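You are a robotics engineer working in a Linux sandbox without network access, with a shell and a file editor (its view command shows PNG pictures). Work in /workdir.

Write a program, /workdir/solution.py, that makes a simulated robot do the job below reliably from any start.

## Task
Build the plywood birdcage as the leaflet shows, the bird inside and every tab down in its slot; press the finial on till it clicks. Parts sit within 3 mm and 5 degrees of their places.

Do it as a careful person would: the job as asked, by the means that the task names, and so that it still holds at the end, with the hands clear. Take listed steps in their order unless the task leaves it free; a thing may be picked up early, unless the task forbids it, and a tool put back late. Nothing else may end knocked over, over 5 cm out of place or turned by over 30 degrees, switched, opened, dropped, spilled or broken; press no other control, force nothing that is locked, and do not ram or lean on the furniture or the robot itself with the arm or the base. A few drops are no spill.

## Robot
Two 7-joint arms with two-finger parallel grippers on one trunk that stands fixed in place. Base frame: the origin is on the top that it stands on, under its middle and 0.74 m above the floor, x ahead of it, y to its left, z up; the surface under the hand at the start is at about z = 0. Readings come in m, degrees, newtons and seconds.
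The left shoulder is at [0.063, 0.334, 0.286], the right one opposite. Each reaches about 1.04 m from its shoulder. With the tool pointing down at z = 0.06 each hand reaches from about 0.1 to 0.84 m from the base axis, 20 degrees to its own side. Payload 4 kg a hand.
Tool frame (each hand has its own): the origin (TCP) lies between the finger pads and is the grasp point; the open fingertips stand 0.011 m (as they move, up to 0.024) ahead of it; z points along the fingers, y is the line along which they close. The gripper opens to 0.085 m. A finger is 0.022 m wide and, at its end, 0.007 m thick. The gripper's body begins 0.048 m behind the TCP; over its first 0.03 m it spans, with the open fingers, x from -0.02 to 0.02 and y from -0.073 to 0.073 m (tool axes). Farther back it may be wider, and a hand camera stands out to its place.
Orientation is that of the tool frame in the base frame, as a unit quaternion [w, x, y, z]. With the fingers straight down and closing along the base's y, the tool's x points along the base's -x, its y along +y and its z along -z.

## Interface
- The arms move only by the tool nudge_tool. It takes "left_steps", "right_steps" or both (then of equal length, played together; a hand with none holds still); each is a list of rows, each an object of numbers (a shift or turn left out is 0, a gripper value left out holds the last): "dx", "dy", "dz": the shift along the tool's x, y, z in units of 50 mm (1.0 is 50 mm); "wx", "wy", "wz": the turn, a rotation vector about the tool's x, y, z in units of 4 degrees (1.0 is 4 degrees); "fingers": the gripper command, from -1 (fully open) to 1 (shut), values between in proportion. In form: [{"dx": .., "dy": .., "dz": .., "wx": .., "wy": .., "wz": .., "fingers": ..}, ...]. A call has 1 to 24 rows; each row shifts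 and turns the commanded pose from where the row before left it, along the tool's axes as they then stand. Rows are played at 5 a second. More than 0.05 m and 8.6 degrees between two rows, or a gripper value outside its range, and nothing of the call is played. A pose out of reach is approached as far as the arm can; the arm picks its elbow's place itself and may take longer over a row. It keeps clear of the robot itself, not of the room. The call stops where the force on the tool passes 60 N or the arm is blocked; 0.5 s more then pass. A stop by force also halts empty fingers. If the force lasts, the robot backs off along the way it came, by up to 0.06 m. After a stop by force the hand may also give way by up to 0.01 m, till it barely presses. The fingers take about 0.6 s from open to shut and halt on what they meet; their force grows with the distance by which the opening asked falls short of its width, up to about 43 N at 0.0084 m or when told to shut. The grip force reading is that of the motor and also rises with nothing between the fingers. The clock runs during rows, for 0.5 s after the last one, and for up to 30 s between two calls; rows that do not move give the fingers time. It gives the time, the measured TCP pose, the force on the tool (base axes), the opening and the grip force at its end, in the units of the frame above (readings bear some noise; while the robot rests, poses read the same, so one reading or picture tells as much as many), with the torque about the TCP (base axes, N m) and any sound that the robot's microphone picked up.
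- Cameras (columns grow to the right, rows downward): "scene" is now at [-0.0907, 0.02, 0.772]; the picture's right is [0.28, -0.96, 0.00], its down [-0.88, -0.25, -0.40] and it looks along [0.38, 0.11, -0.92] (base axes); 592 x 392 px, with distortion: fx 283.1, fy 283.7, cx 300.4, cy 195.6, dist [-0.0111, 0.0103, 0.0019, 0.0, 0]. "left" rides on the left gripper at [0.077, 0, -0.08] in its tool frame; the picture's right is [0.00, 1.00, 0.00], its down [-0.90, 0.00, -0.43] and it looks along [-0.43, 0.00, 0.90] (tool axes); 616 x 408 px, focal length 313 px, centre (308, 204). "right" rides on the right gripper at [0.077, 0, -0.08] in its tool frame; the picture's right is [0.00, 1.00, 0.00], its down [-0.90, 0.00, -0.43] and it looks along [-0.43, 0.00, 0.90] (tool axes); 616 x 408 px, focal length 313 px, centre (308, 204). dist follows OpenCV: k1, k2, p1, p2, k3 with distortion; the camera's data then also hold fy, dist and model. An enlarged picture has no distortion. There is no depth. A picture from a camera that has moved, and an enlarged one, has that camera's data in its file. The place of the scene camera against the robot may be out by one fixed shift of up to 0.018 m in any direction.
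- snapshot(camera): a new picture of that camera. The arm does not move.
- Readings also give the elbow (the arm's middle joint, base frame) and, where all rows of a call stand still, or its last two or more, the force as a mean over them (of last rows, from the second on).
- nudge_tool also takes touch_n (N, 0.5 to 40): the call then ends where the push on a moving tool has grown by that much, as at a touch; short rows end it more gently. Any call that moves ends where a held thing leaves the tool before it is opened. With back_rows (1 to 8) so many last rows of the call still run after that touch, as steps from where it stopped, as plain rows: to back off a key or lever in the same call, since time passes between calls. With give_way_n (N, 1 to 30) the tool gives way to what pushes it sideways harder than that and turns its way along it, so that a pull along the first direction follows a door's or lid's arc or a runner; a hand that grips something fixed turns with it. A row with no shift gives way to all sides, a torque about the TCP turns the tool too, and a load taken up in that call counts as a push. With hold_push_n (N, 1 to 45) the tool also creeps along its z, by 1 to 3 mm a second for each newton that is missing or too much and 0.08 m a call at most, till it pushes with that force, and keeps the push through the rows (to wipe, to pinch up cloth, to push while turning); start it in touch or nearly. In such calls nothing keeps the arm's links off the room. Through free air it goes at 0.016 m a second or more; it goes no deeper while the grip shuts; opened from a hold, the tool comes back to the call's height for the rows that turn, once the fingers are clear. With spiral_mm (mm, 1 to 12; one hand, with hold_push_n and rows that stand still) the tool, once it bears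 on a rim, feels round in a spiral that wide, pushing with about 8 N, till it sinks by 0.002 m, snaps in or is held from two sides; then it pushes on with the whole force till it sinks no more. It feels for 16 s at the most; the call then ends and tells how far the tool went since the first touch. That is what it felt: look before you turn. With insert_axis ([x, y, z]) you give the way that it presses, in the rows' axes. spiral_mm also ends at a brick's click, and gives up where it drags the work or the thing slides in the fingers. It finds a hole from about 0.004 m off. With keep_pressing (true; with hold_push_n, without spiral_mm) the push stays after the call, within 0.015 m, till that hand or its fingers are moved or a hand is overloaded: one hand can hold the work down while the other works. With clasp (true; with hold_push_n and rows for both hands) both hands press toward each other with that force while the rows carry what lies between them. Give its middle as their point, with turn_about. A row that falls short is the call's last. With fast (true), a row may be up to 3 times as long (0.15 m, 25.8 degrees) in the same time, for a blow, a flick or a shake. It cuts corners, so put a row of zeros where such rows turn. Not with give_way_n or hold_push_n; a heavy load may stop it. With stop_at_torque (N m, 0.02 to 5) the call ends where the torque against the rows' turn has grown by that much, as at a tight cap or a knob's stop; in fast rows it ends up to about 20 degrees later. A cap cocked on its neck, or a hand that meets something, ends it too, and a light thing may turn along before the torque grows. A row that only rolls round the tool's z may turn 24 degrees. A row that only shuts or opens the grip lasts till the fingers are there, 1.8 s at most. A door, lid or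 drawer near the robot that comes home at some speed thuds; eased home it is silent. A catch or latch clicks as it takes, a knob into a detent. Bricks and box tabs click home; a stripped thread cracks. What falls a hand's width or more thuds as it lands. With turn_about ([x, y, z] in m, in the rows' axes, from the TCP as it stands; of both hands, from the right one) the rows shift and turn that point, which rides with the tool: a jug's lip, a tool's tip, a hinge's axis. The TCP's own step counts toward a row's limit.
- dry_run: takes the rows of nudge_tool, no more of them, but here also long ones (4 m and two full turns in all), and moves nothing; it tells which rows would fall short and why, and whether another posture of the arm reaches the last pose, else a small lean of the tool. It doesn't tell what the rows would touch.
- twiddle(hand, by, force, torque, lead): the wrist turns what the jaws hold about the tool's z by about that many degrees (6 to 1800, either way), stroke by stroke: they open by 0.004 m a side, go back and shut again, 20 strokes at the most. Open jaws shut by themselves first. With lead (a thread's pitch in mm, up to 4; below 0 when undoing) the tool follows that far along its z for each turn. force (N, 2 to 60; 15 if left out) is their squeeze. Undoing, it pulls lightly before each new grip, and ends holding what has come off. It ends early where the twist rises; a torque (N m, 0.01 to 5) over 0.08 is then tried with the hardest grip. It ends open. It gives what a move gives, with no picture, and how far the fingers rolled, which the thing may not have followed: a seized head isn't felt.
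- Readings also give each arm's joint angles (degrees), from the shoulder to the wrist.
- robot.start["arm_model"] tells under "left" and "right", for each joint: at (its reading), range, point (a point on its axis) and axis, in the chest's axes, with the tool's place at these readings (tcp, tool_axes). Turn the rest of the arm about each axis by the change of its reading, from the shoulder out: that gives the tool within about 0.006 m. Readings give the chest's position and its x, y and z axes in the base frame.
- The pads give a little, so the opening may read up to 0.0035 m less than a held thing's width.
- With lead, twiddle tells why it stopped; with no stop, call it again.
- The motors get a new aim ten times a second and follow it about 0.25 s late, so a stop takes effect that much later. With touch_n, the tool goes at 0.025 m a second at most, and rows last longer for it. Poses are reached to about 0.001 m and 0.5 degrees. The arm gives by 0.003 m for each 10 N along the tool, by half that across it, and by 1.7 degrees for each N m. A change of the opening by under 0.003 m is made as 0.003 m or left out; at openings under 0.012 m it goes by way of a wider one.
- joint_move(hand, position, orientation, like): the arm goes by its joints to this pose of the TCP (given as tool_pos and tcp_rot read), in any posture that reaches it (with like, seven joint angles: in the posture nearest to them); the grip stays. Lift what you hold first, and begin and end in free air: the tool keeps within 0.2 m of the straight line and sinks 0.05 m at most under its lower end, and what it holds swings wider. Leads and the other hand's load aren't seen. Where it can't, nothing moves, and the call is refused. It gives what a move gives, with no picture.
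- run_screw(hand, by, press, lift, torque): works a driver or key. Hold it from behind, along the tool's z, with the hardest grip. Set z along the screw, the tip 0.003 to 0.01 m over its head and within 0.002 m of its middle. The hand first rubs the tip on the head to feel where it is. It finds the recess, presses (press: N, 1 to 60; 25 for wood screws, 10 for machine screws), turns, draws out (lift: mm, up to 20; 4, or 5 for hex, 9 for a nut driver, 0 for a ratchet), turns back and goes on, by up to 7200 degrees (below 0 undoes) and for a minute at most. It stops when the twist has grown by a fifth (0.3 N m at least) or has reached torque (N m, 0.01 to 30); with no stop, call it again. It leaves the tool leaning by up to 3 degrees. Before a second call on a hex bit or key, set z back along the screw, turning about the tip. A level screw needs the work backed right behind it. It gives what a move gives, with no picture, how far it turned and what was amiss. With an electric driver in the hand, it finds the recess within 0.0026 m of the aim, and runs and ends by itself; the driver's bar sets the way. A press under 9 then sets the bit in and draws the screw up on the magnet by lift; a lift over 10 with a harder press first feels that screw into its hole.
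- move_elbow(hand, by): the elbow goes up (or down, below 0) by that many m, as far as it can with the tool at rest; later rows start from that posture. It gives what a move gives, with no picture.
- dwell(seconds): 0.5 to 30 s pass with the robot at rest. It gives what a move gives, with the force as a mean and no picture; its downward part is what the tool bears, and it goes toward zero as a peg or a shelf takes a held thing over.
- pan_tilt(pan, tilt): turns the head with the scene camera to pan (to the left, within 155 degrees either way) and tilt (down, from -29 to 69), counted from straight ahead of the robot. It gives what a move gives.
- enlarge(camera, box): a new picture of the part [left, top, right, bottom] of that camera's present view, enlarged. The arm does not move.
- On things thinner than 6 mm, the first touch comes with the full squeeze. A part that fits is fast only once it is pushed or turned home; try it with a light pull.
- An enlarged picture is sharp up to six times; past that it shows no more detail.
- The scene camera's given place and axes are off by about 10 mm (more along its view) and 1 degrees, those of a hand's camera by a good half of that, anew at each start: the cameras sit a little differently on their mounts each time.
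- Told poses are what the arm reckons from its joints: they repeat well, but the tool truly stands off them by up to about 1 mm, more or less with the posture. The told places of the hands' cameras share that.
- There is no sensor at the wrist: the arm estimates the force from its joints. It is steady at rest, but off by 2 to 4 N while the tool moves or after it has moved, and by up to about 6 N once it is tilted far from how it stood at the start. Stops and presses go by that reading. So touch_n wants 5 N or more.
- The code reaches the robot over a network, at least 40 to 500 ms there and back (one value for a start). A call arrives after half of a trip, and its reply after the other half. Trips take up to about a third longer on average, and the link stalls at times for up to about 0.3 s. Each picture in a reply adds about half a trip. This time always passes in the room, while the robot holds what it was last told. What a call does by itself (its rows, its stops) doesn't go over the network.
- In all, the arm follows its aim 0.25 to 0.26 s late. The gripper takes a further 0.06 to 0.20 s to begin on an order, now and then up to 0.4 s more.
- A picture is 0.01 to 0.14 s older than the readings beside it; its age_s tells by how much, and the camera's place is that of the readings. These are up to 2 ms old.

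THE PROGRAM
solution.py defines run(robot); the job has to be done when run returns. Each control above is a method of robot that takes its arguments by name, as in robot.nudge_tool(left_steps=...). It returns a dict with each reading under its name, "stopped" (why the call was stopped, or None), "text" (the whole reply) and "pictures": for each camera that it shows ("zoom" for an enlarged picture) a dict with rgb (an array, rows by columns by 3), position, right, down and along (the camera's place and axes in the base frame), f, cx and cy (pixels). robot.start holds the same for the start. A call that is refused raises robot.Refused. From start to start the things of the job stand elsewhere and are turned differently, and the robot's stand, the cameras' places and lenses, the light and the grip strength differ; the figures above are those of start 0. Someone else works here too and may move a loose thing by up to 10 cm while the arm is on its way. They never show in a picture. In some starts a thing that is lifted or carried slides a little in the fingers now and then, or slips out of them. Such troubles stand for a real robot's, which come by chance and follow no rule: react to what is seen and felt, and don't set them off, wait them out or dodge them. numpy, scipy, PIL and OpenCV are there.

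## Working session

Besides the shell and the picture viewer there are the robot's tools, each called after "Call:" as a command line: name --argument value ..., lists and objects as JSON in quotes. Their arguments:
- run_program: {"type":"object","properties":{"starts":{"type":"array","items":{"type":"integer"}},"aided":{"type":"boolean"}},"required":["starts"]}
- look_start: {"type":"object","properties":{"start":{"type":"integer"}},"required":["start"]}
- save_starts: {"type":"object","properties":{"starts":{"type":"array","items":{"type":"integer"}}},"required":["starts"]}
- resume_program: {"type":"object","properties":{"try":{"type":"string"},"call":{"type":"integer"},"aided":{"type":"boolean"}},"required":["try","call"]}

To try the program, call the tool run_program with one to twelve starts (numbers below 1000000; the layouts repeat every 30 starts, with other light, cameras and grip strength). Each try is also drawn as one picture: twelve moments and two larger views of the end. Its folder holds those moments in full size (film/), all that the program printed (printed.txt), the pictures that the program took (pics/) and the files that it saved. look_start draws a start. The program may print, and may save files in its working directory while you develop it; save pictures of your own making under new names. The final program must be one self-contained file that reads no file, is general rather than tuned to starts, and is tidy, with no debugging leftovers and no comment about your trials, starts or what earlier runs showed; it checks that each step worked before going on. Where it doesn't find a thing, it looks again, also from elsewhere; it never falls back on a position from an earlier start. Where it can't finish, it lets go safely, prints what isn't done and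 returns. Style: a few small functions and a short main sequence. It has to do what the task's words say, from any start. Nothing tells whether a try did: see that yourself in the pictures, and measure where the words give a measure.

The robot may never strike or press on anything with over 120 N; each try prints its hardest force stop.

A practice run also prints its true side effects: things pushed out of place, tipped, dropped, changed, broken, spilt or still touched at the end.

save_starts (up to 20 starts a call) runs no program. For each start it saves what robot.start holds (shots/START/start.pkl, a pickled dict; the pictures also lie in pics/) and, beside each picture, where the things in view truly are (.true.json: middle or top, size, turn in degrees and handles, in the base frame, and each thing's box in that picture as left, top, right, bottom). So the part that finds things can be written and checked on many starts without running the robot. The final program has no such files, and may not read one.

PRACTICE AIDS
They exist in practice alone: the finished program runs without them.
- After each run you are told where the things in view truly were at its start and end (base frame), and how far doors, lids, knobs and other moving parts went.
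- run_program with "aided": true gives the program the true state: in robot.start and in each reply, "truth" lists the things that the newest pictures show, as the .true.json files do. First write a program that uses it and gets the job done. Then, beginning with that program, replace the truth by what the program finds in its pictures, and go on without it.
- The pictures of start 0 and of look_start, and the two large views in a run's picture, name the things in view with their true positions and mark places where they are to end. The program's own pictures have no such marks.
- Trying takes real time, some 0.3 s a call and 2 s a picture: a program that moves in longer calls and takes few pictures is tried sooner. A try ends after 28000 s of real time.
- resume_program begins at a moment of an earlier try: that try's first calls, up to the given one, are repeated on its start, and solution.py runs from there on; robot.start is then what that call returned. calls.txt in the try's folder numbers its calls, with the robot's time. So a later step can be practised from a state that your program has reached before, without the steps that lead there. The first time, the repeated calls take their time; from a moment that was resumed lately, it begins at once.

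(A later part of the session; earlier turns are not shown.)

```bash
cd /workdir/dev; sed -n 1,420p s3.py
```

```text
# ---------------------------------------------------------------- finding things

REGION = np.array([(x, y, 0) for x in (0, 0.68) for y in (-0.46, 0.52)])     # where the work is done
REACH = 0.88    # how far from the robot a hand can still fetch something


def grid(pitch, z):
    """Places all over the region, at this height."""
    return np.array(list(product(*map(np.arange, REGION[0, :2] + 0.01, REGION[-1, :2], [pitch] * 2), [z])))


def patches(pic, mask, z):
    """The patches of a mask as rectangles at the level z: pose (long side along y) and area."""
    for contour in cv2.findContours(mask.astype(np.uint8), cv2.RETR_EXTERNAL, cv2.CHAIN_APPROX_NONE)[0]:
        middle, (w, h), angle = cv2.minAreaRect(pic.on_plane(contour[:, 0], z)[:, :2].astype(np.float32))
        yield shift(*middle) @ turn(z=angle + 90 * (w > h)), w * h


def likeness(pic, things, thing):
    """How well the picture shows wood and teal where the thing, with its load, has them: -1 to 1."""
    colour, _, number, firsts = render(pic, things)
    own = np.array([False] + [t.rides_on(thing) for t in things])[np.searchsorted(firsts, number, "right")]
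    agreement = np.clip(pic.tint(0, 2) / 0.1, -1, 1) * np.sign(colour[..., 0] - colour[..., 2])
    return agreement[own].sum() / max(1, own.sum())


def best_of(thing, guesses, judge, least=0.0):
    """Puts the thing at each guess, lets `judge` improve and rate it, and keeps the best. Returns its
    rating; if none reaches `least`, the thing stays where it was and the rating is 0."""
    best = 0.0, thing.pose
    for guess in guesses:
        thing.pose = guess
        rating = judge()
        if rating > max(best[0], least):
            best = rating, thing.pose
    rating, thing.pose = best
    return rating


def lookouts(cell):
    """Ways to take a picture of the table: the scene camera, then the hands' cameras from above."""
    yield cell.overview
    for x, y, yaw in ((0.42, 0.12, 180), (0.42, -0.14, 180), (0.28, 0.12, 0), (0.28, -0.14, 0)):
        hand = cell.hands[y < 0]
        cell.use(hand)
        hand.travel(shift(x, y, 0.32) @ turn(z=yaw) @ DOWN)
        yield hand.look


def find(cell, thing, spot):
    if not any(spot(cell, look, thing) for look in lookouts(cell)):
        raise Trouble(f"the {thing.name} was not found")


def spot_base(cell, look, base):
    """Whether the plinth, the stand or the board shows anywhere in a view of the table."""
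    def judge():
        scan(pic, cell.things, base, spread(35, 35, rz=45 if base.name == "plinth" else 12), 5 * MM)
        return scan(pic, cell.things, base, spread(5, 5, rz=4), 2 * MM) * likeness(pic, cell.things, base)
    pic = look(REGION)
    wood = cv2.morphologyEx((np.abs(pic.tint(0, 2)) > 0.14).astype(np.uint8), cv2.MORPH_OPEN, np.ones((5, 5)))
    area, before = np.prod((base.shape.high - base.shape.low)[:2]), level(base.pose)
    places = [T for T, size in patches(pic, wood, 0.015) if 0.7 * area < size]
    if base.name == "plinth":
        guesses = [T @ turn(z=90 * round(heading((inv(T) @ before)[:, 0]) / 90)) for T in places]
    else:
        guesses = [T @ turn(z=a) for T in places for a in (0, 180)]
    return best_of(base, [before] + guesses, judge, 0.3) > 0


def locate(cell, pic, base, span, wanted=None):
    """Finds a base that stands within `span` of where it was believed. Returns the share of its edges found."""
    def judge():
        scan(pic, cell.things, base, spread(6, 6, rz=3), 1.2 * MM, wanted=wanted)
        return fit(pic, cell.things, base, spread(3, 3, 0.3, 0.03, 0.03, 2), 2.5 * MM, wanted=wanted)
    guesses = [level(base.pose)]
    if span > 10 * MM:
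        base.pose = guesses[0]
        scan(pic, cell.things, base, spread(span / MM, span / MM, rz=20), 5 * MM, wanted=wanted)
        guesses, base.pose = guesses + [base.pose], guesses[0]
    return best_of(base, guesses, judge, 0.45)


def viewpoint(hand, place, wrist, offset):
    """A pose with the fingers down, so far from a place in its own frame, and the wrist rolled by about so much."""
    poses = [shift(*place) @ turn(z=yaw) @ DOWN @ shift(*offset) for yaw in range(0, 360, 10)]
    angles, margin = hand.arm.solve(poses)
    return poses[(np.abs(angles[:, 6] - wrist * DEG) + 10 * (margin < 3 * DEG)).argmin()]


def calibrate(cell, hand, plinth):
    """Works out where the hand's camera really sits, from views of the plinth from all round."""
    def misfit(x):
        true = shift(*x[6:8]) @ level(plinth.pose) @ turn(z=x[8] / DEG)
        errors = [amount(inv(true @ shift(z=0.018)) @ told @ motion(x[:6]) @ seen @ shift(z=0.018)) for told, seen in views]
        return np.r_[(errors / spread(1, 1, 1, 0.4, 0.4, 0.4)).ravel(), x[:6] / spread(40, 40, 40, 8, 8, 8)]
    views = []
    cell.use(hand)
    hand.travel(viewpoint(hand, plinth.pose[:3, 3], -135, (0.025, 0, -TRAVEL_HEIGHT)))
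    locate(cell, hand.look(), plinth, 0.11)
    for wrist, aside in product((-135, -45, 45, 135), (-0.06, 0.06)):
        hand.travel(viewpoint(hand, plinth.pose[:3, 3], wrist, (0.025, aside, -0.17)), 0.17)
        pic = hand.look(plinth.extent(20 * MM))
        scan(pic, cell.things, plinth, spread(25, 25, 15, rz=3), 3 * MM)
        if min(fit(pic, cell.things, plinth, spread(20, 20, 20, 2, 2, 2), reach) for reach in (5 * MM, 2 * MM)) > 0.5:
            views.append((pic.pose, inv(pic.pose) @ plinth.pose))
        plinth.pose = level(plinth.pose)
    if len(views) < 6:
        raise Trouble(f"the {hand.side} camera lost sight of the plinth")
    result = least_squares(misfit, np.zeros(9), x_scale=MM)
    if np.abs(result.fun).max() > 2:
        raise Trouble(f"the {hand.side} camera's views of the plinth disagree")
    hand.mount = hand.mount @ motion(result.x[:6])
    plinth.pose = shift(*result.x[6:8]) @ plinth.pose @ turn(z=result.x[8] / DEG)


def align_overview(cell, plinth):
    """Shifts the scene camera so that it shows the plinth where the hands found it."""
    true = plinth.pose
    if not spot_base(cell, cell.overview, plinth) or norm((true - plinth.pose)[:3, 3]) > 0.05:
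        raise Trouble("the scene camera and the hands disagree about the plinth")
    change = shift(*(true - plinth.pose)[:3, 3])
    for name in BASES:
        cell.named(name).pose = change @ cell.named(name).pose
    cell.correction, plinth.pose = change @ cell.correction, true


def map_clutter(cell, pic):
    """Maps whatever else stands on the table: for each place, how far it lies inside such a thing (below 0: outside).
    The table's top is made of the wide plain areas that come near the robot."""
    def wide(mask):
        labels = cv2.connectedComponents(mask.astype(np.uint8), connectivity=4)[1]
        near = sample(labels.astype(np.float32), pixels[axes[0] < 0.45], cv2.INTER_NEAREST).astype(int)
        return np.isin(labels, np.flatnonzero(np.bincount(near.ravel()) * (3 * MM) ** 2 > 0.022)) & (mask > 0)
    axes = np.arange(0, 1.3, 3 * MM), np.arange(-0.9, 0.9, 3 * MM)
    pixels = pic.pixels(apply(inv(pic.pose), np.dstack(np.meshgrid(*axes, [0], indexing="ij"))))
    shade = np.log(cv2.GaussianBlur(pic.rgb.mean(2), (0, 0), 1) + 10)
    table = wide(cv2.erode((np.hypot(*np.gradient(shade)) < 0.018).astype(np.uint8), np.ones((3, 3))))
    known = cv2.dilate(((render(pic, cell.things)[1] > 0) | (pic.yellow > 0.5)).astype(np.uint8), np.ones((9, 9)))
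    free = sample(wide(cv2.dilate(table | known, np.ones((7, 7)))).astype(np.uint8), pixels, cv2.INTER_NEAREST)
    depth = (distance_transform_edt(1 - free) - distance_transform_edt(free)) * 3 * MM
    cell.clutter = RegularGridInterpolator(axes, depth, bounds_error=False, fill_value=-1)


def ground(cell, places):
    """The height of the table, or of the flat top that lies over it, at each place."""
    tops = [thing for thing in map(cell.named, FLAT) if thing.base is not None or thing.name in BASES]
    return np.max([(np.abs(apply(inv(top.pose), places)) < top.shape.high)[..., :2].all(-1) * apply(top.pose, top.shape.high)[2]
                   for top in tops], 0).clip(0)


def resting(tilt, height):
    """The finial over the origin, with its axis tilted and the middle of its weight that many millimetres up."""
    return shift(z=height * MM) @ turn(y=tilt) @ shift(z=-0.011)


LYING = resting(102, 8.8)
FINIAL_RESTS = [LYING, resting(90, 9), resting(0, 11), resting(180, 17)]


def under(cell, finial):
    """The frame on the ground in which the finial rests."""
    place = apply(finial.pose, np.array([0, 0, 0.011]))
    return shift(*place[:2], ground(cell, place)) @ turn(z=heading(finial.pose[:, 1]) - 90)


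def yellow_places(cell, pic):
    """Where something small and yellow rests, other than the bird. The leaflet's drawings of the finial count as clutter."""
    bird, found = pic.pixels(apply(inv(pic.pose) @ cell.named("bird").pose, np.array([(0, 0, 0.047)]))), []
    for z in (0, 0.016, 0.114):
        found += [np.r_[T[:2, 3], z] for T, size in patches(pic, pic.yellow > 0.5, z + 0.01)
                  if 120e-6 < size < 1200e-6 and norm(pic.on_plane(bird, z + 0.01)[0, :2] - T[:2, 3]) > 0.012]
    return [place for place in found if abs(ground(cell, place) - place[2]) < 4 * MM
            and cell.clutter(place[:2]) < 0.011 and place[0] > -0.05 and norm(place) < REACH]


def locate_finial(cell, pic, finial, span):
    """Finds the loose finial within `span` of where it was believed. Returns how well its outline covers the yellow."""
    def judge():
        scan(pic, things, finial, spread(6, 6, rz=23 * (abs(finial.pose[2, 2]) < 0.5)), 0.8 * MM, under(cell, finial))
        fit(pic, things, finial, spread(3, 3, 0.1, 0, 0.3, 10), 1.5 * MM, under(cell, finial))
        _, _, number, firsts = render(pic, things)
        drawn = number >= firsts[-1]
        seen = np.isin(labels, labels[drawn & (labels > 0)])
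        return (drawn & seen).sum() / max(1, (drawn | seen).sum())
    things, here = [cell.working.tool, *map(cell.named, FLAT), finial], under(cell, finial)
    labels = cv2.connectedComponents((pic.yellow > 0.5).astype(np.uint8))[1]
    guesses = [here @ rest for rest in FINIAL_RESTS if abs(rest[2, 2] - finial.pose[2, 2]) < 0.5]
    if span > 10 * MM:
        rests = [turn(z=yaw) @ LYING for yaw in range(0, 360, 45)] + FINIAL_RESTS[2:]
        guesses = [shift(*place[:2], ground(cell, place)) @ rest
                   for place in yellow_places(cell, pic) if norm(place[:2] - here[:2, 3]) < span for rest in rests]
    return best_of(finial, guesses, judge, 0.55)


def spot_finial(cell, look, finial):
    """Whether the finial rests anywhere in a view of the table."""
    guesses = [shift(*place) @ LYING for place in yellow_places(cell, look(REGION))]
    return best_of(finial, guesses, lambda: locate_finial(cell, look(finial.extent(0.03)), finial, 0.025)) > 0


def flat(name):
    """The pose in which a cut part lies flat with its middle at the origin."""
    return (np.eye(4) if name == "roof frame" else inv(UPRIGHT)) @ shift(*-(SHAPES[name].low + SHAPES[name].high) / 2)


def lying(part, angles=(0,), step=15):
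    """Poses in which the part rests over the origin: tilted by these angles from lying flat, and turned every way."""
    if part.name == "finial":
        return [turn(z=yaw) @ LYING for yaw in range(0, 360, step)]
    tilts = {tilt for a in angles for tilt in ((a, 0), (-a, 0), (0, a), (0, -a))}
    poses = [turn(z=yaw) @ turn(*tilt) @ turn(y=face) @ flat(part.name)
             for yaw, tilt, face in product(range(0, 360, step), tilts, (0, 180) if part.name == "bird" else (0,))]
    return [shift(z=-apply(T, part.shape.point)[:, 2].min()) @ T for T in poses]


def bed(cell, part):
    """A frame under a fallen part, at a height between the table and the tops of the bases.
    Over the plinth, the roof frame can only lie on the walls."""
    aloft = part.name == "roof frame" and norm((part.middle - cell.named("plinth").middle)[:2]) < 0.045
    return shift(*part.middle[:2], 0.113 if aloft else max(ground(cell, part.middle), 0.014) - 0.005)


def wobbled(part):
    """The part's pose, a little higher or lower and tipped every way."""
    return [shift(*part.middle) @ motion(spread(0, 0, *change)) @ shift(*-part.middle) @ part.pose
            for change in product((0, -10, 10), (0, -8, 8), (0, -8, 8))]


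def alone(cell, part):
    """What to draw of a fallen part."""
    return [cell.working.tool, part] + [Thing("shade in the roof's slots", part)] * (part.name == "roof frame")


def locate_fallen(cell, pic, part, span, guesses=()):
    """Finds a fallen part within `span` of one of the guesses, or with none, of where it was believed.
    Returns the share of its edges found."""
    def edge_on():      # in a wide search, any straight line would pass for the part
        return span > 10 * MM and abs(unit(apply(flat(part.name) @ inv(part.pose), pic.pose[:3, 3]))[2]) < 0.2

    def lowest():
        return apply(part.pose, part.shape.point)[:, 2].min()

    def judge():
        tolerance, height = max(span / 10, 1.2 * MM), lowest()
        if edge_on() or scan(pic, things, part, spread(span / MM, span / MM, rz=7), tolerance, shift(*part.middle)) < 0.3:
            return 0.0
        for reach in (span / 6, 2 * MM):
            share = fit(pic, things, part, spread(1, 1, 0.7, 0.7, 0.7, 1) * span / (3 * MM), reach, shift(*part.middle))
        return share * (-5 * MM < lowest() < height + 0.02) * (not edge_on())
    things = alone(cell, part)
    return best_of(part, guesses or [part.pose], judge, 0.55 if guesses else 0.4)


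def bed_down(cell, pic, part):
    """One view tells depth poorly: lets a fallen part sink and tip to rest, if the ground is that near, and fits it again."""
    points, frame = apply(part.pose, part.shape.point), shift(*part.middle)
    gaps, (x, y, _) = points[:, 2] - ground(cell, points), (points - part.middle).T
    gaps, limits = np.where(gaps < -6 * MM, points[:, 2], gaps), spread(z=6, rx=7, ry=7)[2:5]
    rest = linprog([1, 0, 0], np.c_[-np.ones(len(x)), -y, x], gaps, bounds=np.c_[-limits, limits])
    if rest.success and (np.abs(rest.x) < 0.99 * limits).all():
        part.pose = frame @ motion([0, 0, *rest.x, 0]) @ inv(frame) @ part.pose
        fit(pic, alone(cell, part), part, spread(3, 3, 0.05, 0.1, 0.1, 2), 4 * MM, shift(*part.middle))


def changes(cell, job, before):
    """Where the scene camera shows something new in the part's colour, the likeliest place first."""
    pic, shape, places = cell.overview(REGION), job.part.shape, grid(0.01, 0.015)
    new = np.abs(cv2.GaussianBlur(pic.rgb - before.rgb, (0, 0), 1)).max(2) > 0.15 * pic.grey.mean()
    new &= cv2.dilate(render(pic, job.berths[:1])[1], np.ones((7, 7))) == 0
    red, _, blue = shape.colour[0]
    new = cv2.erode(new.astype(np.float32), np.ones((2, 2))) * np.exp(-((pic.tint(0, 2) - (red - blue) / (red + blue)) / 0.3) ** 2)
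    new = cv2.GaussianBlur(new, (0, 0), 0.25 * pic.f * norm(shape.high - shape.low))
    weight = sample(new, pic.pixels(apply(inv(pic.pose), places))[None])[0] * (cell.clutter(places[:, :2]) < 0.011)
    weight *= (weight > 0.015) / (0.1 + norm(places - job.part.middle, axis=1))
    while weight.any():
        place = places[weight.argmax()]
        weight *= norm(places - place, axis=1) > 0.05
        yield place


def look_down(cell, part, wrist=0, aside=0.0):
    """A hand's picture from above of where the part is believed to be, taken so much farther from the plinth."""
    hand, away = cell.hands[int(part.middle[1] < 0)], unit(part.middle - cell.named("plinth").middle + (MM, 0, 0))
    cell.use(hand)
    hand.travel(viewpoint(hand, np.r_[part.middle[:2] + aside * unit(away[:2]), 0], wrist, (0.02, 0, -TRAVEL_HEIGHT)))
    return hand.look(part.extent(0.035) if part.name == "finial" else part.middle + 0.085 * np.c_[box(2, 2), np.zeros(4)])


def search_finial(cell, finial):
    if finial.middle[0] < 0 or not locate_finial(cell, look_down(cell, finial), finial, 0.04):
        find(cell, finial, spot_finial)
        if not locate_finial(cell, look_down(cell, finial), finial, 0.04):
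            raise Trouble("the finial is not where it was")


def search(cell, job):
    """Finds a loose part, lying or else leaning, and makes sure of it in a second view.
    Notes if it has dropped into its seat or back into its home."""
    part, home, seat = job.part, job.berths[0], job.places[0]
    places = [*islice(changes(cell, job, job.before), 3), part.middle, seat.middle, home.middle,
              *islice(changes(cell, job, cell.untouched), 2)]
    for (angles, wrist), place in product((((0, 18), 0), ((38, 55, 70, 85), 0), ((55, 70, 85), 90)), places):
        part.pose = shift(*place - part.middle) @ part.pose
        rests = [bed(cell, part) @ rest for rest in lying(part, angles)]
        if (locate_fallen(cell, look_down(cell, part, wrist), part, 0.03, rests)
                and locate_fallen(cell, look_down(cell, part, wrist, 0.07), part, 6 * MM, wobbled(part))):
            for berth in filter(part.coincides, job.berths):
                part.put(berth.base, berth.pose)
            return
    part.put(home.base, home.pose)
    raise Trouble(f"the {part.name} was not found")


def sight(cell, hand, thing, span, wanted=None):
    """Looks for a thing that is not held, with whatever it stands on. Returns the picture."""
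    pic, root = hand.look(None if span > 10 * MM else thing.extent(30 * MM)), thing.root
    if not (locate(cell, pic, root, span, wanted) if root.name in BASES else
            (locate_finial if root.name == "finial" else locate_fallen)(cell, pic, root, span)):
        raise Trouble(f"the {root.name} is not where it was")
    return pic


# ---------------------------------------------------------------- choosing a grip

@dataclass(eq=False)
class Handling:
    """How a kind of part is held and put in. Lengths are in millimetres, in the part's frame."""
    grips: list                 # tool poses, the best first
    width: float                # between the fingers
    turns: tuple = (0,)         # degrees about the upright by which the seated part may be turned
    pegs: list = ()             # the points that enter the seat first; with none, the part is just set down
    play: tuple = (0.4, 0.4)    # how far they may be off, along x and y
    depth: float = 0            # how far the part then sinks
    clear: float = 0            # the height at which it is clear of its seat
    beside: tuple = None        # a place beside the seat where it comes to rest
    aside: tuple = (0, 0, 0)    # where the tool goes, in its own frame, to see the seat past the part
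    proud: float = 2.2          # how far it may stand proud of its seat when it is let go
    stands: bool = False        # whether it stands on a flat top between open fingers
    spins: tuple = (0,)         # degrees about its axis by which the part may be taken to be turned
    gape: float = 14            # how much wider than the part the fingers open
    low: bool = False           # whether the part is pinched off the ground
    offsets: tuple = ((0, 0), (0, 0), (0, 0), (1.2, 0), (-1.2, 0), (0, 1), (0, -1), (2.2, 0), (-2.2, 0))    # of each try


def pinches(places, leans):
    """Grips across the faces of an upright part, with the middle of the pads' hold at these places."""
    return [shift(x * MM, 0, z * MM) @ turn(y=lean) @ turn(z=flip) @ DOWN @ shift(z=-0.012)
            for lean in leans for x, z in places for flip in (0, 180)]


def off_ground(name, frames, width, gape, leans):
    """The handling of a lying part. The frames lie on the ground under the places where it is pinched,
    with x toward its top; the fingers lean that way, and their corners come down to the ground."""
    grips = [frame @ shift(-0.011 * np.cos(lean * DEG) * np.clip(lean / 45, -1, 1), 0, 0.011 * abs(np.sin(lean * DEG)) + 0.002)
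             @ turn(y=lean) @ turn(z=flip) @ DOWN @ shift(z=-fingertip(width * MM))
             for lean in leans for frame in frames for flip in (0, 180)]
    return replace(HANDLING[name], grips=grips, width=width, turns=(0,), beside=None, aside=(0, 0, 0),
                   proud=4, gape=gape, low=True, offsets=[(0, y) for y in (0, 0, 1.2, -1.2, 2.4, -2.4)])


def by_rim(name):
    """The handling of a cut part that stands on edge: it is pinched across its faces, from any side."""
    grips = []
    for frame in (inv(flat(name)) @ turn(z=a) for a in range(0, 360, 30)):
        points = apply(inv(frame), SHAPES[name].point)
        x, y, _ = points[(points[:, 0] - 0.3 * np.abs(points[:, 1])).argmax()]
        grips += [frame @ shift(x + 0.008, y) @ turn(y=-90) @ turn(z=flip) for flip in (90, -90)]
    return Handling(grips, 6 if name in ("bird", "roof frame") else 4)


def faces(places, thickness):
    """Frames on the ground under these places of a part that lies on its front or its back."""
    return [place @ turn(z=a) @ turn(x=-90) @ turn(z=-90) @ shift(z=-thickness * MM / 2) for place in places for a in (0, 180)]


def bands(angles):
    """Such frames under an arch, so many degrees up from its feet."""
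    return faces([turn(z=a) @ shift(0.0415 * np.cos(t * DEG), 0, 0.038 * np.sin(t * DEG)) @ turn(y=-t)
                  for t in angles for a in (0, 180)], 4)


WALL = Handling(pinches([(0, 75)], (0, 12, -12)) + pinches([(0, 75), (20, 77), (-20, 77)], (18, -18, 24, -24, 36, -36)),
                4, (0, 180), [(-21, 0, -13), (21, 0, -13)], (0.6, 0.45), 13, 13, (6, 6, 13), stands=True)
ARCH = Handling(pinches([(0, 40)], (0, 12, -12)),
                4, (0, 180), [(-41.5, 0, -5), (41.5, 0, -5)], (0.6, 0.35), 5, 5, (0, 8, 5), stands=True)
HANDLING = {
    "bird": Handling(pinches([(0, 46)], (0, 12, -12)), 6, (0,), [(0, 0, -9)], (0.4, 0.4), 9, 9, (6, 6, 9)),
    "door": WALL,
    "side": WALL,
    "roof frame": Handling([turn(z=a) @ shift(0, 0.04, 0.0185) @ turn(z=flip) @ DOWN
                            for a in (0, 90, 180, 270) for flip in (0, 180)], 28, (0, 180),
                           np.c_[np.vstack(fourfold(np.array([(20, 42)]))), np.zeros(4)], (0.4, 0.4), 7, 7, (6, 6, 7), (0, 110, 0)),
    "slotted arch": ARCH,
    "spiked arch": replace(ARCH, grips=pinches([(18, 34), (-18, 34)], (0,)), clear=20, beside=(0, 42, 5)),
    "finial": Handling([shift(z=fingertip(0.018) + 0.001) @ DOWN], 18, range(0, 360, 30), [(0, 0, 0)], (0.4, 0.4), 9, 9,
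                       proud=5, spins=range(0, 360, 30)),
}
WALL_HOLDS = [(faces([shift(z=z * MM) for z in (75, 55, 30)], 4), 78, 7), (faces([shift(z=-0.013)], 4), 44, 12)]
ARCH_HOLDS = [(bands([40]), 18.3, 8), (bands([15, 65]), 19, 10)]
HOLDS = {       # on lying parts: frames, width and gape. The first hold serves to raise the part.
    "bird": [(faces([shift(z=0.016)], 12), 12, 12), (faces([shift(-0.001, 0, 0.054)], 6), 48, 12),
             (faces([shift(0.016, 0, 0.0475) @ turn(y=90)], 6), 25, 12), (faces([shift(0.004, 0, 0.0255) @ turn(y=90)], 6), 69, 12)],
    "door": WALL_HOLDS,
    "side": WALL_HOLDS,
    "roof frame": [([turn(z=a) @ shift(y=0.04) for a in (0, 90, 180, 270)], 28, 12)],
    "slotted arch": ARCH_HOLDS,
    "spiked arch": ARCH_HOLDS,
    "finial": [([inv(LYING) @ shift(0.002)], 18, 14), ([inv(LYING) @ shift(x * MM) for x in (-4, -10, 6)], 18, 10),
               ([inv(LYING) @ shift(0.003) @ turn(z=a) for a in range(0, 180, 12)], 28, 10)],
}
RAISING = {name: off_ground(name, *holds[0], (0,) if name == "roof frame" else (45, 55, 35)) for name, holds in HOLDS.items()}
RAISING["bird"].turns, RAISING["finial"].turns, RAISING["finial"].spins = range(0, 180, 45), range(0, 360, 30), (0,)
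RAISING["finial"].pegs = RAISING["roof frame"].pegs = ()
LAYING = {name: [replace(off_ground(name, *hold, (0, 20, -20) if k else (0, 20, -20, 45, -45)), pegs=())
                 for k, hold in enumerate(holds)] for name, holds in HOLDS.items()}
TOPPLING = {name: by_rim(name) for name in HOLDS if name != "finial"}
```

```bash
cd /workdir/dev; sed -n 420,700p s3.py
```

```text
@dataclass(eq=False)
class Job:
    """A part, the places where it may go, and the way chosen to put it there."""
    part: Thing
    places: list                # stand-ins for the part
    guide: list                 # the things by which the seat is sighted, if not by its base
    how: Handling
    berths: list = ()           # all the places that hold such a part up, its home first
    after: list = ()            # the earlier steps, from the one whose part a fall of this one may upset
    before: Picture = None      # the table as the job began
    tried: list = field(default_factory=list)

    def __post_init__(self):
        self.seats = [place.at(place.base, place.local @ turn(z=a)) for place in self.places for a in self.how.turns]
        self.opening = (self.how.width + self.how.gape) * MM
        self.hand = self.grip = self.seat = self.origin = None

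    @property
    def base(self):
        return self.seat.base

    @property
    def held(self):
        return self.hand is not None and self.part.base is self.hand.tool

    def goal(self, height=0.0):
        """The part's pose so many millimetres over its seat."""
        return shift(z=height * MM) @ self.seat.pose

    def over(self, height):
        """The tool's pose that holds the part there."""
        return self.goal(height) @ inv(self.part.local)

    def beside(self, height):
        """The part's pose at that height, a little outside its seat."""
        x, y, _ = np.array(self.how.beside) * MM
        return self.goal(height) @ shift(x, -y if inv(self.seat.local)[1, 3] > 0 else y)

    def aside(self, grip):
        """The tool's way aside; across the fingers it leads to the side where the part sticks out."""
        x, y, z = np.array(self.how.aside) * MM
        return shift(x, y * np.sign(inv(grip)[1, 3]), z)


WIDE_BERTH = {"door": 4, "side": 4, "roof frame": 10}   # millimetres: walls lean in their slots, the roof lies loose


def hand_balls(gap):
    """Balls (x, y, z, radius) in the tool's frame that fill the fingers, the body, the camera and the wrist."""
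    g, tip = gap / 2 / MM, fingertip(gap) / MM
    finger = [(x, g + 3.5, tip - z, 3.5) for x in (-7.5, 0, 7.5) for z in (3.5, 10)]
    finger += [(x, g + 8, tip - 10, 5) for x in (-4, 4)]
    finger += [(0, g + 7, tip - 18, 10), (0, g + 11, tip - 34, 13), (0, g + 20, tip - 55, 17), (0, 50, -63, 22)]
    half = finger + [(0, 20, -63, 22), (77, 28, -88, 23), (77, 28, -133, 23)]
    wrist = [(77, 0, -88, 23)] + [(0, 0, z, 48) for z in range(-115, -330, -40)]
    return np.array(half + [(x, -y, z, r) for x, y, z, r in half] + wrist) * MM


def from_kit(cell, part, points):
    """How far each point is from the robot's columns and from the kit, this part left out. Flat things count
    as solid down to the table, so that the way up is always free."""
    columns = [np.zeros(2)] + [hand.arm.point[1, :2] for hand in cell.hands]
    distances = [norm(points[..., :2] - column, axis=-1) - 0.075 for column in columns]
    for thing in cell.things[len(cell.hands):]:
        if thing is not part:
            local, shape, w = apply(inv(thing.pose), points), thing.shape, WIDE_BERTH.get(thing.name, 0) * MM
            distances.append(norm(local - local.clip(shape.low - (w, w, 1), shape.high + (w, w, 0)), axis=-1)
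                             if thing.name in FLAT else shape.tree.query(local, distance_upper_bound=0.1)[0] - w)
    return np.min(distances, 0)


def from_clutter(cell, points):
    """How far each point is from the clutter. That lies within its outline as the scene camera saw it,
    and is taken to be no steeper in front than a leaning leaflet."""
    eye, z = cell.lens.pose[:3, 3], points[..., 2:].clip(0, 0.5)
    away, nearer = points[..., :2] - eye[:2], 1 - z / eye[2]
    foot = points[..., :2] - unit(away) * np.maximum(z - 0.016, 0) / 2.4
    return -np.minimum(0.9 * cell.clutter(foot), nearer[..., 0] * cell.clutter(eye[:2] + away / nearer))


def room(cell, part, poses, balls, clutter):
    """For each tool pose, the least distance of the balls from other things, in radii. The clutter
    is known only roughly, so it never counts for less than 0.8."""
    centres = np.array([apply(T, balls[:, :3]) for T in poses])
    ratio = (np.minimum(centres[..., 2], from_kit(cell, part, centres)) / balls[:, 3]).min(1)
    if clutter:
        rough = (from_clutter(cell, centres) / balls[:, 3]).min(1)
        ratio = np.minimum(ratio, np.maximum(rough, 0.8 + 0.2 / (5 - 4 * np.minimum(rough, 1))))
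    return ratio


def merit(cell, job, hand, poses, aside=np.eye(4)):
    """How well a hand reaches each tool pose and the way there: 1 at best, below 0 where it can't."""
    poses, rating, balls = np.array(poses), np.ones(len(poses)), hand_balls(job.opening)
    for back in (0, 1, 0.15, 0.4):
        free = np.flatnonzero(rating > 0)
        if len(free):
            ratio = room(cell, job.part, poses[free] @ motion(back * amount(BACK)), balls, job.how.low)
            rating[free] = np.minimum(rating[free], (ratio - 0.79) / 0.36)
    free = np.flatnonzero(rating > 0)
    if len(free):
        way = [pose for T in poses[free] for pose in (T, raised(T @ BACK), T @ aside, raised(T @ aside))]
        angles, margin = hand.arm.solve(way)
        wraps = np.ptp(angles.reshape(-1, 4, 7), axis=1).max(1) > 2.5
        rating[free] = np.minimum(rating[free], margin.reshape(-1, 4).min(1) / (18 * DEG) - 20 * wraps)
    return rating


def ratings(cell, job, poses):
    """For each hand, grip, pose and seat: how well the part can be taken from that pose to that seat."""
    table = np.zeros((len(cell.hands), len(job.how.grips), len(poses), len(job.seats)))
    for (h, hand), (k, grip) in product(enumerate(cell.hands), enumerate(job.how.grips)):
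        taking = merit(cell, job, hand, np.array(poses) @ grip)
        if taking.max() > 0 and job.seats:
            placing = merit(cell, job, hand, [seat.pose @ grip for seat in job.seats], job.aside(grip))
            table[h, k] = np.minimum(taking[:, None], placing)
    return table


def plan(cell, job, least):
    """Chooses the hand, the grip and the seat; what was tried in vain counts for less. Returns whether any choice will do."""
    def appeal(choice):
        h, k, p, s = choice
        way = amount(inv(poses[p]) @ job.seats[s].pose)
        return (table[h, k, p, s] + 0.08 * (cell.hands[h] is cell.working) - 0.08 * np.sqrt(k)
                - 0.8 * norm(way[:3]) - 0.025 * norm(way[3:]))
    poses = [job.part.pose @ turn(z=a) for a in job.how.spins]
    table = ratings(cell, job, poses)
    for how, h, k, place in job.tried:
        if how is job.how and norm(place - job.part.middle) < 6 * MM:
            table[h] *= 0.85
            table[h, k] *= 0.85
    if (table > least).any():
        h, k, p, s = max(zip(*np.nonzero(table > least)), key=appeal)
        job.hand, job.grip, job.part.pose, job.seat = cell.hands[h], job.how.grips[k], poses[p], job.seats[s]
        job.tried.append((job.how, h, k, job.part.middle))
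    return (table > least).any()


def spare_places(cell, job, rests, least):
    """Poses on the bare table, near the part and in one of these rests, from which the job has at least that rating."""
    part, spots = job.part, grid(0.04, 0.01)
    need = norm(part.shape.high - part.shape.low) / 2 + 0.012
    spots = spots[(np.minimum(from_kit(cell, part, spots), from_clutter(cell, spots)) > need) & (spots[:, 0] > 0.15)]
    cramped = np.maximum(0.16 - norm(spots - cell.named("plinth").middle, axis=1), 0)
    spots, found = spots[(norm(spots - part.middle, axis=1) + 6 * cramped).argsort()], []
    for k in range(0, len(spots), 10):
        poses = [shift(x, y) @ rest @ turn(z=a) for x, y, _ in spots[k:k + 10] for rest in rests for a in job.how.spins]
        best = ratings(cell, job, poses).max((0, 1, 3), initial=0).reshape(-1, len(job.how.spins)).max(1)
        found += [T for T, rating in zip(poses[::len(job.how.spins)], best) if rating > least]
        if len(found) >= 8:
            break
    return [part.at(None, T) for T in found]


def vacant(cell, berths):
    """The berths in which no part stands."""
    return [berth for berth in berths
            if all(norm(thing.middle - berth.middle) > 0.02 for thing in cell.things if thing.base is not None)]


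def moves(cell, job, roomy):
    """The job, then moves toward it for a loose part, each with the least rating that it must have. The finial
    is stood up on the table, any other part in a berth; with no room for that, it is first laid elsewhere.
    A part that stands on edge is put down there at a slant, and so comes to lie."""
    yield job, 0.15
    part, how = job.part, RAISING[job.part.name]
    if part.base is None:
        places = vacant(cell, job.berths) if len(how.pegs) else job.berths[:2] or spare_places(cell, job, [shift(z=0.004)], 0.6)
        raising = replace(job, places=places, guide=(), how=how)
        yield raising, 0.35
        places = spare_places(cell, raising, lying(part, step=30), 0.6 if roomy else 0.08)
        yield from ((replace(job, places=places, how=how), 0.15) for how in LAYING[part.name])
        if part.name in TOPPLING:
            spots = {tuple(place.middle[:2].round(3)) for place in places}
            places = [part.at(None, shift(*spot) @ rest) for spot in spots for rest in lying(part, [50], 90)]
            yield replace(job, places=places, how=TOPPLING[part.name]), 0.15


def next_move(cell, job):
    """The first move that has room to spare, or else the first that only just fits."""
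    for roomy in (True, False):
        for move, least in moves(cell, job, roomy):
            if plan(cell, move, least * roomy):
                return move
    job.part.put(None, job.part.pose)       # so that it is looked at afresh
    raise Trouble(f"no hand can take the {job.part.name}")


# ---------------------------------------------------------------- handling the parts

PATIENCE = 1500     # seconds after which a step is not tried again


def laden(job):
    """Balls in the tool's frame that fill the hand and its load, with a margin."""
    load = apply(job.part.local, job.part.shape.point[::15])
    return np.vstack([hand_balls(job.hand.gap), np.c_[load, np.zeros(len(load))]]) + (0, 0, 0, 0.025)


def grasp(cell, job):
    """Goes the last way to the part, grips it and lifts it a little: straight out of a berth, else away from what it lay by."""
    hand, part, grip = job.hand, job.part, job.grip
    ways_out = [(0, 0)] if part.base else [(0, 0), *disc(0.02), *disc(0.04)]
    hand.move(part.pose @ grip, step=8 * MM, touch_n=8)
    if hand.off(part.pose @ grip) > 3.5 * MM:
        raise Trouble(f"the fingers did not get down to the {part.name}")
    if job.how.low:
        hand.move(shift(z=-0.007) @ hand.pose, step=2 * MM, touch_n=6)
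    hand.fingers(0)
    if not min(job.how.width - 3.5, 0.5 * job.how.width) < hand.gap / MM < 1.1 * job.how.width + 1.5:
        raise Trouble(f"the {part.name} was missed")
    part.put(hand.tool, hand.pose @ motion(amount(inv(hand.pose) @ part.pose @ grip) * [1, 0, 1, 0, 1, 0]) @ inv(grip))
    lifts = [shift(x, y, 0.03) @ hand.pose for x, y in ways_out]
    hand.go(shift(z=0.012) @ hand.pose, lifts[room(cell, part, lifts, laden(job), False).clip(max=0.8).argmax()], step=8 * MM)


def locate_in_berth(cell, pic, part):
    """Finds how the part sits on its base. Returns whether it is there."""
    def judge():
        scan(pic, cell.things, part, spread(6, 6, rz=5) if part.name == "roof frame" else spread(rx=4, ry=2), 0.8 * MM)
        return fit(pic, cell.things, part, spread(0.5, 0.5, 0.3, 0.5, 0.5, 0.5), 1.5 * MM)
    sways = [turn(z=a) for a in range(0, 360, 6)] if part.name == "bird" else [turn(x=a) for a in range(-32, 33, 8)]
    return (best_of(part, [part.pose], judge, 0.5) or best_of(part, [part.pose @ T for T in sways], judge, 0.4)) > 0


def pick(cell, job):
    """Looks at the part, and at its base from high up and from close by, and takes it."""
    hand, part, grip = job.hand, job.part, job.grip
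    others = [thing for thing in cell.things if thing.rides_on(part.root) and thing is not part]
    cell.use(hand)
    hand.fingers(job.opening)
    if part.base:
        hand.travel(raised(part.pose @ grip @ BACK))
        sight(cell, hand, part, 0.12, others)
        if merit(cell, job, hand, [part.pose @ grip])[0] < -0.05:
            raise Trouble(f"the {part.name} has been moved")
    hand.travel(raised(part.pose @ grip @ BACK))
    hand.go(part.pose @ grip @ BACK, **({} if part.base else {"touch_n": 10}))
    pic, job.origin = sight(cell, hand, part, 6 * MM, others), part.at(part.base, part.local)
    if part.base and not locate_in_berth(cell, pic, part):
        part.put(None, part.pose)
        raise Trouble(f"the {part.name} is not in its place")
    if part.base is None and part.name != "finial":
        bed_down(cell, pic, part)
    hand.go(part.pose @ grip @ shift(z=-0.04), within=1.2 * MM)
    grasp(cell, job)


def carry(cell, job, goal):
    """Takes the held part to over a tool pose, no higher than it has to."""
    hand, balls = job.hand, laden(job)
    cell.use(hand)
    direct = hand.way(hand.pose, goal)
    for height in np.linspace(0.04, TRAVEL_HEIGHT, 12):
        way = hand.arm.eased([raised(T, height) for T in direct])
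        if room(cell, job.part, way, balls, True).min() > 1:
            break
    hand.go(*way, within=4 * MM)


def let_go(job, seat):
    job.hand.fingers(job.opening)
    job.part.put(seat.base, seat.pose)
    job.hand.go(job.hand.pose @ BACK, step=0.02)


def set_down(cell, job, seat):
    """Carries the held part to a place, lowers it till it or the fingers touch, and lets go."""
    hand, goal = job.hand, seat.pose @ inv(job.part.local)
    carry(cell, job, shift(z=0.025) @ goal)
    hand.move(shift(z=0.025) @ goal, step=0.02, touch_n=10)
    for force in (7, 12):
        if (hand.pose - goal)[2, 3] > 2 * MM:
            hand.move(shift(z=-0.004) @ goal, step=2.5 * MM, touch_n=force)
    let_go(job, seat)


def lower(job, height, force):
```

```bash
cd /workdir/dev; sed -n 700,999p s3.py
```

```text
def lower(job, height, force):
    """Lets the held part straight down till it touches, at most to 6 mm under `height`. Returns
    its height over its seat, in millimetres."""
    def now():
        return (job.part.pose - job.goal())[2, 3] / MM
    job.hand.move(shift(z=(height - 6 - now()) * MM) @ job.hand.pose, step=2.5 * MM, touch_n=force)
    return now()


def feel_slide(job):
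    """Sets the held part down beside its seat, to feel how far it has slid in the fingers."""
    part, height = job.part, job.how.beside[2]
    job.hand.go(job.beside(job.how.clear + 33) @ inv(part.local), step=0.02, touch_n=10)
    slide = lower(job, height, 7) - height - 0.5
    if slide < -5:
        raise Trouble(f"the {part.name} met nothing beside its seat")
    part.pose = shift(z=-slide * MM) @ part.pose


def regrip(cell, job):
    """Lets the part that rests beside its seat right itself between the open fingers, turns them
    to see it on the slant, and takes it afresh."""
    hand, part, rest = job.hand, job.part, job.beside(job.how.beside[2])
    hand.fingers(job.opening)
    part.put(job.base, rest)
    views = [hand.pose @ turn(z=a) for a in (-25, 25)]
    hand.go(views[merit(cell, job, hand, views).argmax()], touch_n=10)
    pic, foot = hand.look(part.extent(15 * MM)), rest @ shift(z=part.shape.low[2])
    scan(pic, cell.things, part, spread(12, rx=4), 0.6 * MM, foot)
    if fit(pic, cell.things, part, spread(1, 0.5, 0.1, 1, 0.1, 1), 1.5 * MM, foot) < 0.4:
        part.put(None, rest)
        raise Trouble(f"the {part.name} has fallen over")
    part.pose = rest @ shift((inv(rest) @ part.pose)[0, 3])
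    grasp(cell, job)


def sight_seat(cell, job):
    """Measures the seat in a picture that shows the part as well. Returns the picture."""
    guide = job.guide or [job.base]
    pic = job.hand.look(np.vstack([thing.extent(10 * MM) for thing in (job.part, *guide)]))
    if not locate(cell, pic, job.base.root, 5 * MM, guide):
        raise Trouble(f"the {job.base.root.name} is not where it was")
    return pic


def measure_plate(cell, job, afresh):
    """Measures the seat, and how the part hangs in the fingers. One that is held off its middle turns as it slides."""
    hand, part = job.hand, job.part
    feel_slide(job)
    lopsided = abs(job.grip[0, 3]) > 1 * MM
    if job.how.stands and (afresh or lopsided and norm((part.local @ job.grip)[:3, 3]) > 2.2 * MM):
        regrip(cell, job)
        feel_slide(job)
    hand.go(shift(z=0.012) @ hand.pose, job.over(job.how.clear + 12) @ job.aside(job.grip), step=0.02)
    pic, frame = sight_seat(cell, job), shift(*(hand.pose - part.pose)[:3, 3]) @ part.pose
    if job.how.stands:      # seen on edge, it shows only how it sits across the fingers
        fit(pic, cell.things, part, spread(y=0.2, rx=0.2, rz=0.2), 0.8 * MM, frame)
    else:
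        scan(pic, cell.things, part, spread(3, ry=3), 0.4 * MM, frame)
        fit(pic, cell.things, part, spread(0.5, 0.2, 0.05, 0.2, 0.5, 0.2), 0.8 * MM, frame)


def measure_raised(cell, job, afresh):
    """Measures the seat, and how a part that was pinched off the ground hangs in the fingers."""
    job.hand.go(job.over(job.how.clear + 25), step=0.02, touch_n=10)
    pic, frame = sight_seat(cell, job), job.hand.pose @ shift(z=fingertip(job.hand.gap))
    scan(pic, cell.things, job.part, spread(8, 0, 8, ry=10), 1.2 * MM, frame)
    for reach in (3 * MM, 1 * MM):
        fit(pic, cell.things, job.part, spread(2, 0.5, 2, 2, 2, 2), reach, frame)


def measure_finial(cell, job, afresh):
    """Measures the spike, and how far the finial has slid down in the fingers."""
    job.hand.go(job.over(36), step=0.02, touch_n=10)
    pic = sight_seat(cell, job)
    fit(pic, cell.things, job.base, spread(0.2, 0.1), 1 * MM)
    scan(pic, cell.things, job.part, spread(z=11), 0.5 * MM)


def settle(job, height, offset):
    """Brings the held part's pegs over their seat. The arm moves in steps of about a millimetre, so
    this tries neighbouring steps till one is near enough."""
    hand, pegs, play = job.hand, np.array(job.how.pegs) * MM, np.array(job.how.play) * MM
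    goal, push = job.goal(height) @ shift(*np.array(offset) * MM), hand.push
    for k in range(14):
        error = inv(goal) @ job.part.pose
        miss, twist = apply(error, pegs) - pegs, amount(error)[3:]
        if (np.abs(miss[:, :2]) < play * (1 + 0.12 * k)).all() and abs(miss[:, 2].mean()) < 1.2 * MM and norm(twist) < 0.8 * DEG:
            return
        back = np.r_[-miss.mean(0), -twist * (np.abs(twist) > 0.3 * DEG)]
        if norm(back[:3]) < 1.2 * MM:
            back[:3] = 0.7 * back[:3] + np.r_[0.6 * play * (np.cos(2.4 * k), np.sin(2.4 * k)), 0]
        about = goal @ shift(*pegs.mean(0) + miss.mean(0))
        if hand.move(about @ motion(back) @ inv(about) @ hand.pose, step=5 * MM, touch_n=6) or hand.push > push + 6:
            return


def insert(cell, job):
    """Carries the held part to its seat, lines it up and lets it down; where it misses, it tries close by."""
    hand, how, before = job.hand, job.how, job.goal()
    measure = measure_raised if how.low else measure_plate if how.beside else measure_finial
    carry(cell, job, job.over(how.clear + 40) @ job.aside(job.grip))
    if not how.low:
        sight(cell, hand, job.base, 0.12)
    if norm((job.goal() - before)[:3, 3]) > 0.01:
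        carry(cell, job, job.over(how.clear + 40) @ job.aside(job.grip))
    for k, offset in enumerate(job.how.offsets):
        measure(cell, job, afresh=k in (2, 5))
        hand.go(job.over(how.clear + 8), step=0.02)
        for height in sorted({how.clear, how.depth}, reverse=True):
            settle(job, height + 4, offset)
        if any(lower(job, 0, force) < how.proud for force in (7, 12)):
            return let_go(job, job.seat)
        hand.go(shift(z=(how.clear + 5) * MM) @ hand.pose, step=5 * MM)
    set_down(cell, job, job.origin)
    raise Trouble(f"the {job.part.name} does not go in")


def press(cell, job):
    """Presses the finial down with the shut fingertips till it clicks."""
    hand, above = job.hand, job.goal(42) @ job.grip
    for force in (15, 22, 30):
        if not cell.clicked:
            hand.go(above, step=0.02, touch_n=10)
            hand.fingers(0)
            hand.move(shift(z=-(19 + 0.35 * force) * MM) @ above, step=2.5 * MM, touch_n=force)
            hand.go(above, step=0.02)
    hand.fingers(job.opening)


def sits_right(cell, job):
    """Looks from aside whether the part sits in its seat as it should."""
    hand, part, start = job.hand, job.part, raised(job.goal(70) @ job.grip, 0.16)
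    views = [start @ shift(y=y) for y in (-0.07, 0.07)]
    hand.go(start, views[hand.arm.solve(views)[1].argmax()])
    pic, part.pose = hand.look(np.vstack([job.base.extent(8 * MM), part.extent(12 * MM)])), job.goal()
    locate(cell, pic, part.root, 4 * MM, [t for t in cell.things if t.rides_on(job.base) and t is not part])
    scan(pic, cell.things, part, spread(z=job.how.depth), 0.5 * MM)
    share = fit(pic, cell.things, part, spread(0.3, 0.2, 1, 0.7, 0.7, 3 if part.name == "bird" else 0.3), 1.5 * MM)
    error = amount(inv(job.goal()) @ part.pose)
    seated = share > 0.35 and abs(error[2]) < 2 * MM and norm(error[3:]) < 3.5 * DEG
    if seated:
        part.pose = job.goal()
    return seated


def finish(cell, job):
    """Presses the part home if it is the finial, and checks it. Returns whether the job is done."""
    if job.hand.off(job.goal() @ job.grip @ BACK) > 0.02:
        cell.use(job.hand)
        job.hand.travel(raised(job.goal() @ job.grip @ job.aside(job.grip)))
        locate(cell, job.hand.look(), job.base.root, 0.12)
    if job.part.name != "finial":
        return sits_right(cell, job)
    press(cell, job)
    if not cell.clicked and sits_right(cell, job):
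        raise Trouble("the finial did not click")
    return cell.clicked


def repairs(cell, job):
    """After a setback, looks whether the bird between the walls, or the first arch under the second, still sits right.
    Returns the steps that put it right: what was built round it goes back to where it came from, and then in again."""
    cell.shaken = False
    if not job.after or finish(cell, job.after[0]):
        return []
    built = [step for step in (job, *job.after[:0:-1]) if step.part.root.name == "plinth"]
    homes = [berth for berth in vacant(cell, job.berths[::2]) if berth.base is job.berths[0].base]
    again, job.after = job.after, ()
    return [Job(step.part, [home], (), step.how, step.berths) for step, home in zip(built, homes)] + again


def put_in(cell, job, last_move=True):
    """Takes a job on from wherever it stands, through as many moves as it needs; the last one may be left out.
    Returns the steps that have to be done first, if there are any."""
    part = job.part
    job.before = job.before or cell.overview(REGION)
    for _ in range(5):
        if part.base is None:
            search_finial(cell, part) if part.name == "finial" else search(cell, job)
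        if not (cell.move and cell.move.held):
            first = repairs(cell, job) if part.base and cell.shaken else []
            if first or part.base and any(map(part.coincides, job.seats)) and finish(cell, job):
                return first
            cell.move, cell.clicked = next_move(cell, job), False
            if cell.move is job and not last_move:
                return []
            pick(cell, cell.move)
        if len(cell.move.how.pegs):
            insert(cell, cell.move)
        else:
            set_down(cell, cell.move, cell.move.seat)
    raise Trouble(f"the {part.name} is not in yet")


def regroup(cell):
    """After a step has failed: sees to the grip, gets the hands out of the way and finds the bases afresh."""
    hand, move, cell.shaken = cell.working, cell.move, True
    if move and move.held:
        move.hand.fingers(0)
        if move.hand.gap < 0.8 * MM:
            below = [seat for seat in (move.seat, move.origin)
                     if norm((seat.pose - move.part.pose)[:2, 3]) < 0.01 and seat.name not in FLAT]
            move.part.put(*((below[0].base, below[0].pose) if below else (None, move.part.pose)))
    if move and not move.held and hand is move.hand:
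        hand.fingers(max(hand.gap, move.opening))
        hand.move(hand.pose @ BACK, step=0.02)
    pic = cell.overview(REGION)
    for base in map(cell.named, BASES):
        before = base.pose
        locate(cell, pic, base, 0.12)
        if norm((base.pose - before)[:3, 3]) < 15 * MM:     # the hands' cameras have measured it better
            base.pose = before


def persist(cell, step, *arguments, attempts=15):
    """Does a step, in several attempts if need be."""
    end = cell.clock + PATIENCE
    for _ in range(attempts):
        try:
            if cell.upset:
                regroup(cell)
            cell.upset = False
            return step(cell, *arguments)
        except (Trouble, ValueError, cv2.error) as trouble:
            cell.upset = True
            print(f"Setback: {trouble}.")
        if cell.clock > end:
            break
    raise Trouble("too many setbacks")


def withdraw(cell):
    """Sets down whatever is held, and parks the hands."""
    if cell.move and cell.move.held:
        set_down(cell, cell.move, cell.move.origin)
    for hand in cell.hands:
        hand.park()


# ---------------------------------------------------------------- the job

def unpack(cell):
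    """Sets up the models of the kit as it comes. Returns the leaflet's steps."""
    def step(part, base, seat, guide=()):
        return Job(part, [part.at(base, seat)], guide, HANDLING[part.name])
    board, stand, plinth = (cell.add(name, None, shift(x=-1) @ turn(z=-90)) for name in BASES)
    walls = [cell.add("side" if k else "door", stand, shift(0, -0.09 + 0.06 * k, 0.018)) for k in range(4)]
    bird, roof, slotted, spiked = (cell.add(name, board, shift(*np.array(place) * MM)) for name, place in (
        ("bird", (-25, 7.5, 14)), ("roof frame", (0, -82.5, 22)),
        ("slotted arch", (0, 62.5, 14)), ("spiked arch", (0, 122.5, 14))))
    jobs = [step(bird, plinth, shift(z=0.018)),
            *(step(wall, plinth, turn(z=a) @ shift(0, -0.042, 0.018)) for wall, a in zip(walls, (0, 90, 270, 180))),
            step(roof, plinth, shift(z=0.108), walls),
            step(slotted, roof, shift(z=0.006)),
            step(spiked, roof, shift(z=0.006) @ turn(z=90))]
        job.after = jobs[:k] if job.part in walls else [jobs[k - 1]] if job.part is spiked else ()
        alike = [job] + [other for other in jobs if other is not job and other.how.pegs is job.how.pegs]
        job.berths = [job.part.at(place.base, place.local @ turn(z=a))
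                      for other in alike for place in (other.part, *other.places) for a in (0, 180)]
    return jobs + [step(cell.add("finial", None, shift(x=-1)), spiked, shift(z=0.048), [roof, slotted, spiked])]


def survey(cell):
    """Finds the kit, and gets the three cameras to agree with the arms."""
    plinth = cell.named("plinth")
    for hand in cell.hands:
        persist(cell, lambda _: hand.swing(PARKED))
    for name in BASES:
        persist(cell, find, cell.named(name), spot_base)
    for hand in cell.hands:
        persist(cell, calibrate, hand, plinth)
    persist(cell, align_overview, plinth)
    cell.untouched = cell.overview(REGION)
    map_clutter(cell, cell.untouched)
    spot_finial(cell, cell.overview, cell.named("finial"))


def ready_finial(cell, job):
    """Stands the finial up while there is no cage to knock against. If that fails, it is left for its own step."""
    top = job.part.at(cell.named("plinth"), shift(z=0.162))
    with suppress(Trouble):
        persist(cell, put_in, replace(job, places=[top], tried=[]), False, attempts=4)


def run(robot):
    cell = Cell(robot)
    jobs = unpack(cell)
    try:
        survey(cell)
        ready_finial(cell, jobs[-1])
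        while jobs:
            first = persist(cell, put_in, jobs[0])
            jobs = first + jobs if first else jobs[1:]
        print("The birdcage is built.")
    except Trouble as trouble:
        print(f"Stopped: {trouble}. Not done: {', '.join(job.part.name for job in jobs)}.")
    with suppress(Trouble):
        persist(cell, withdraw, attempts=3)
```

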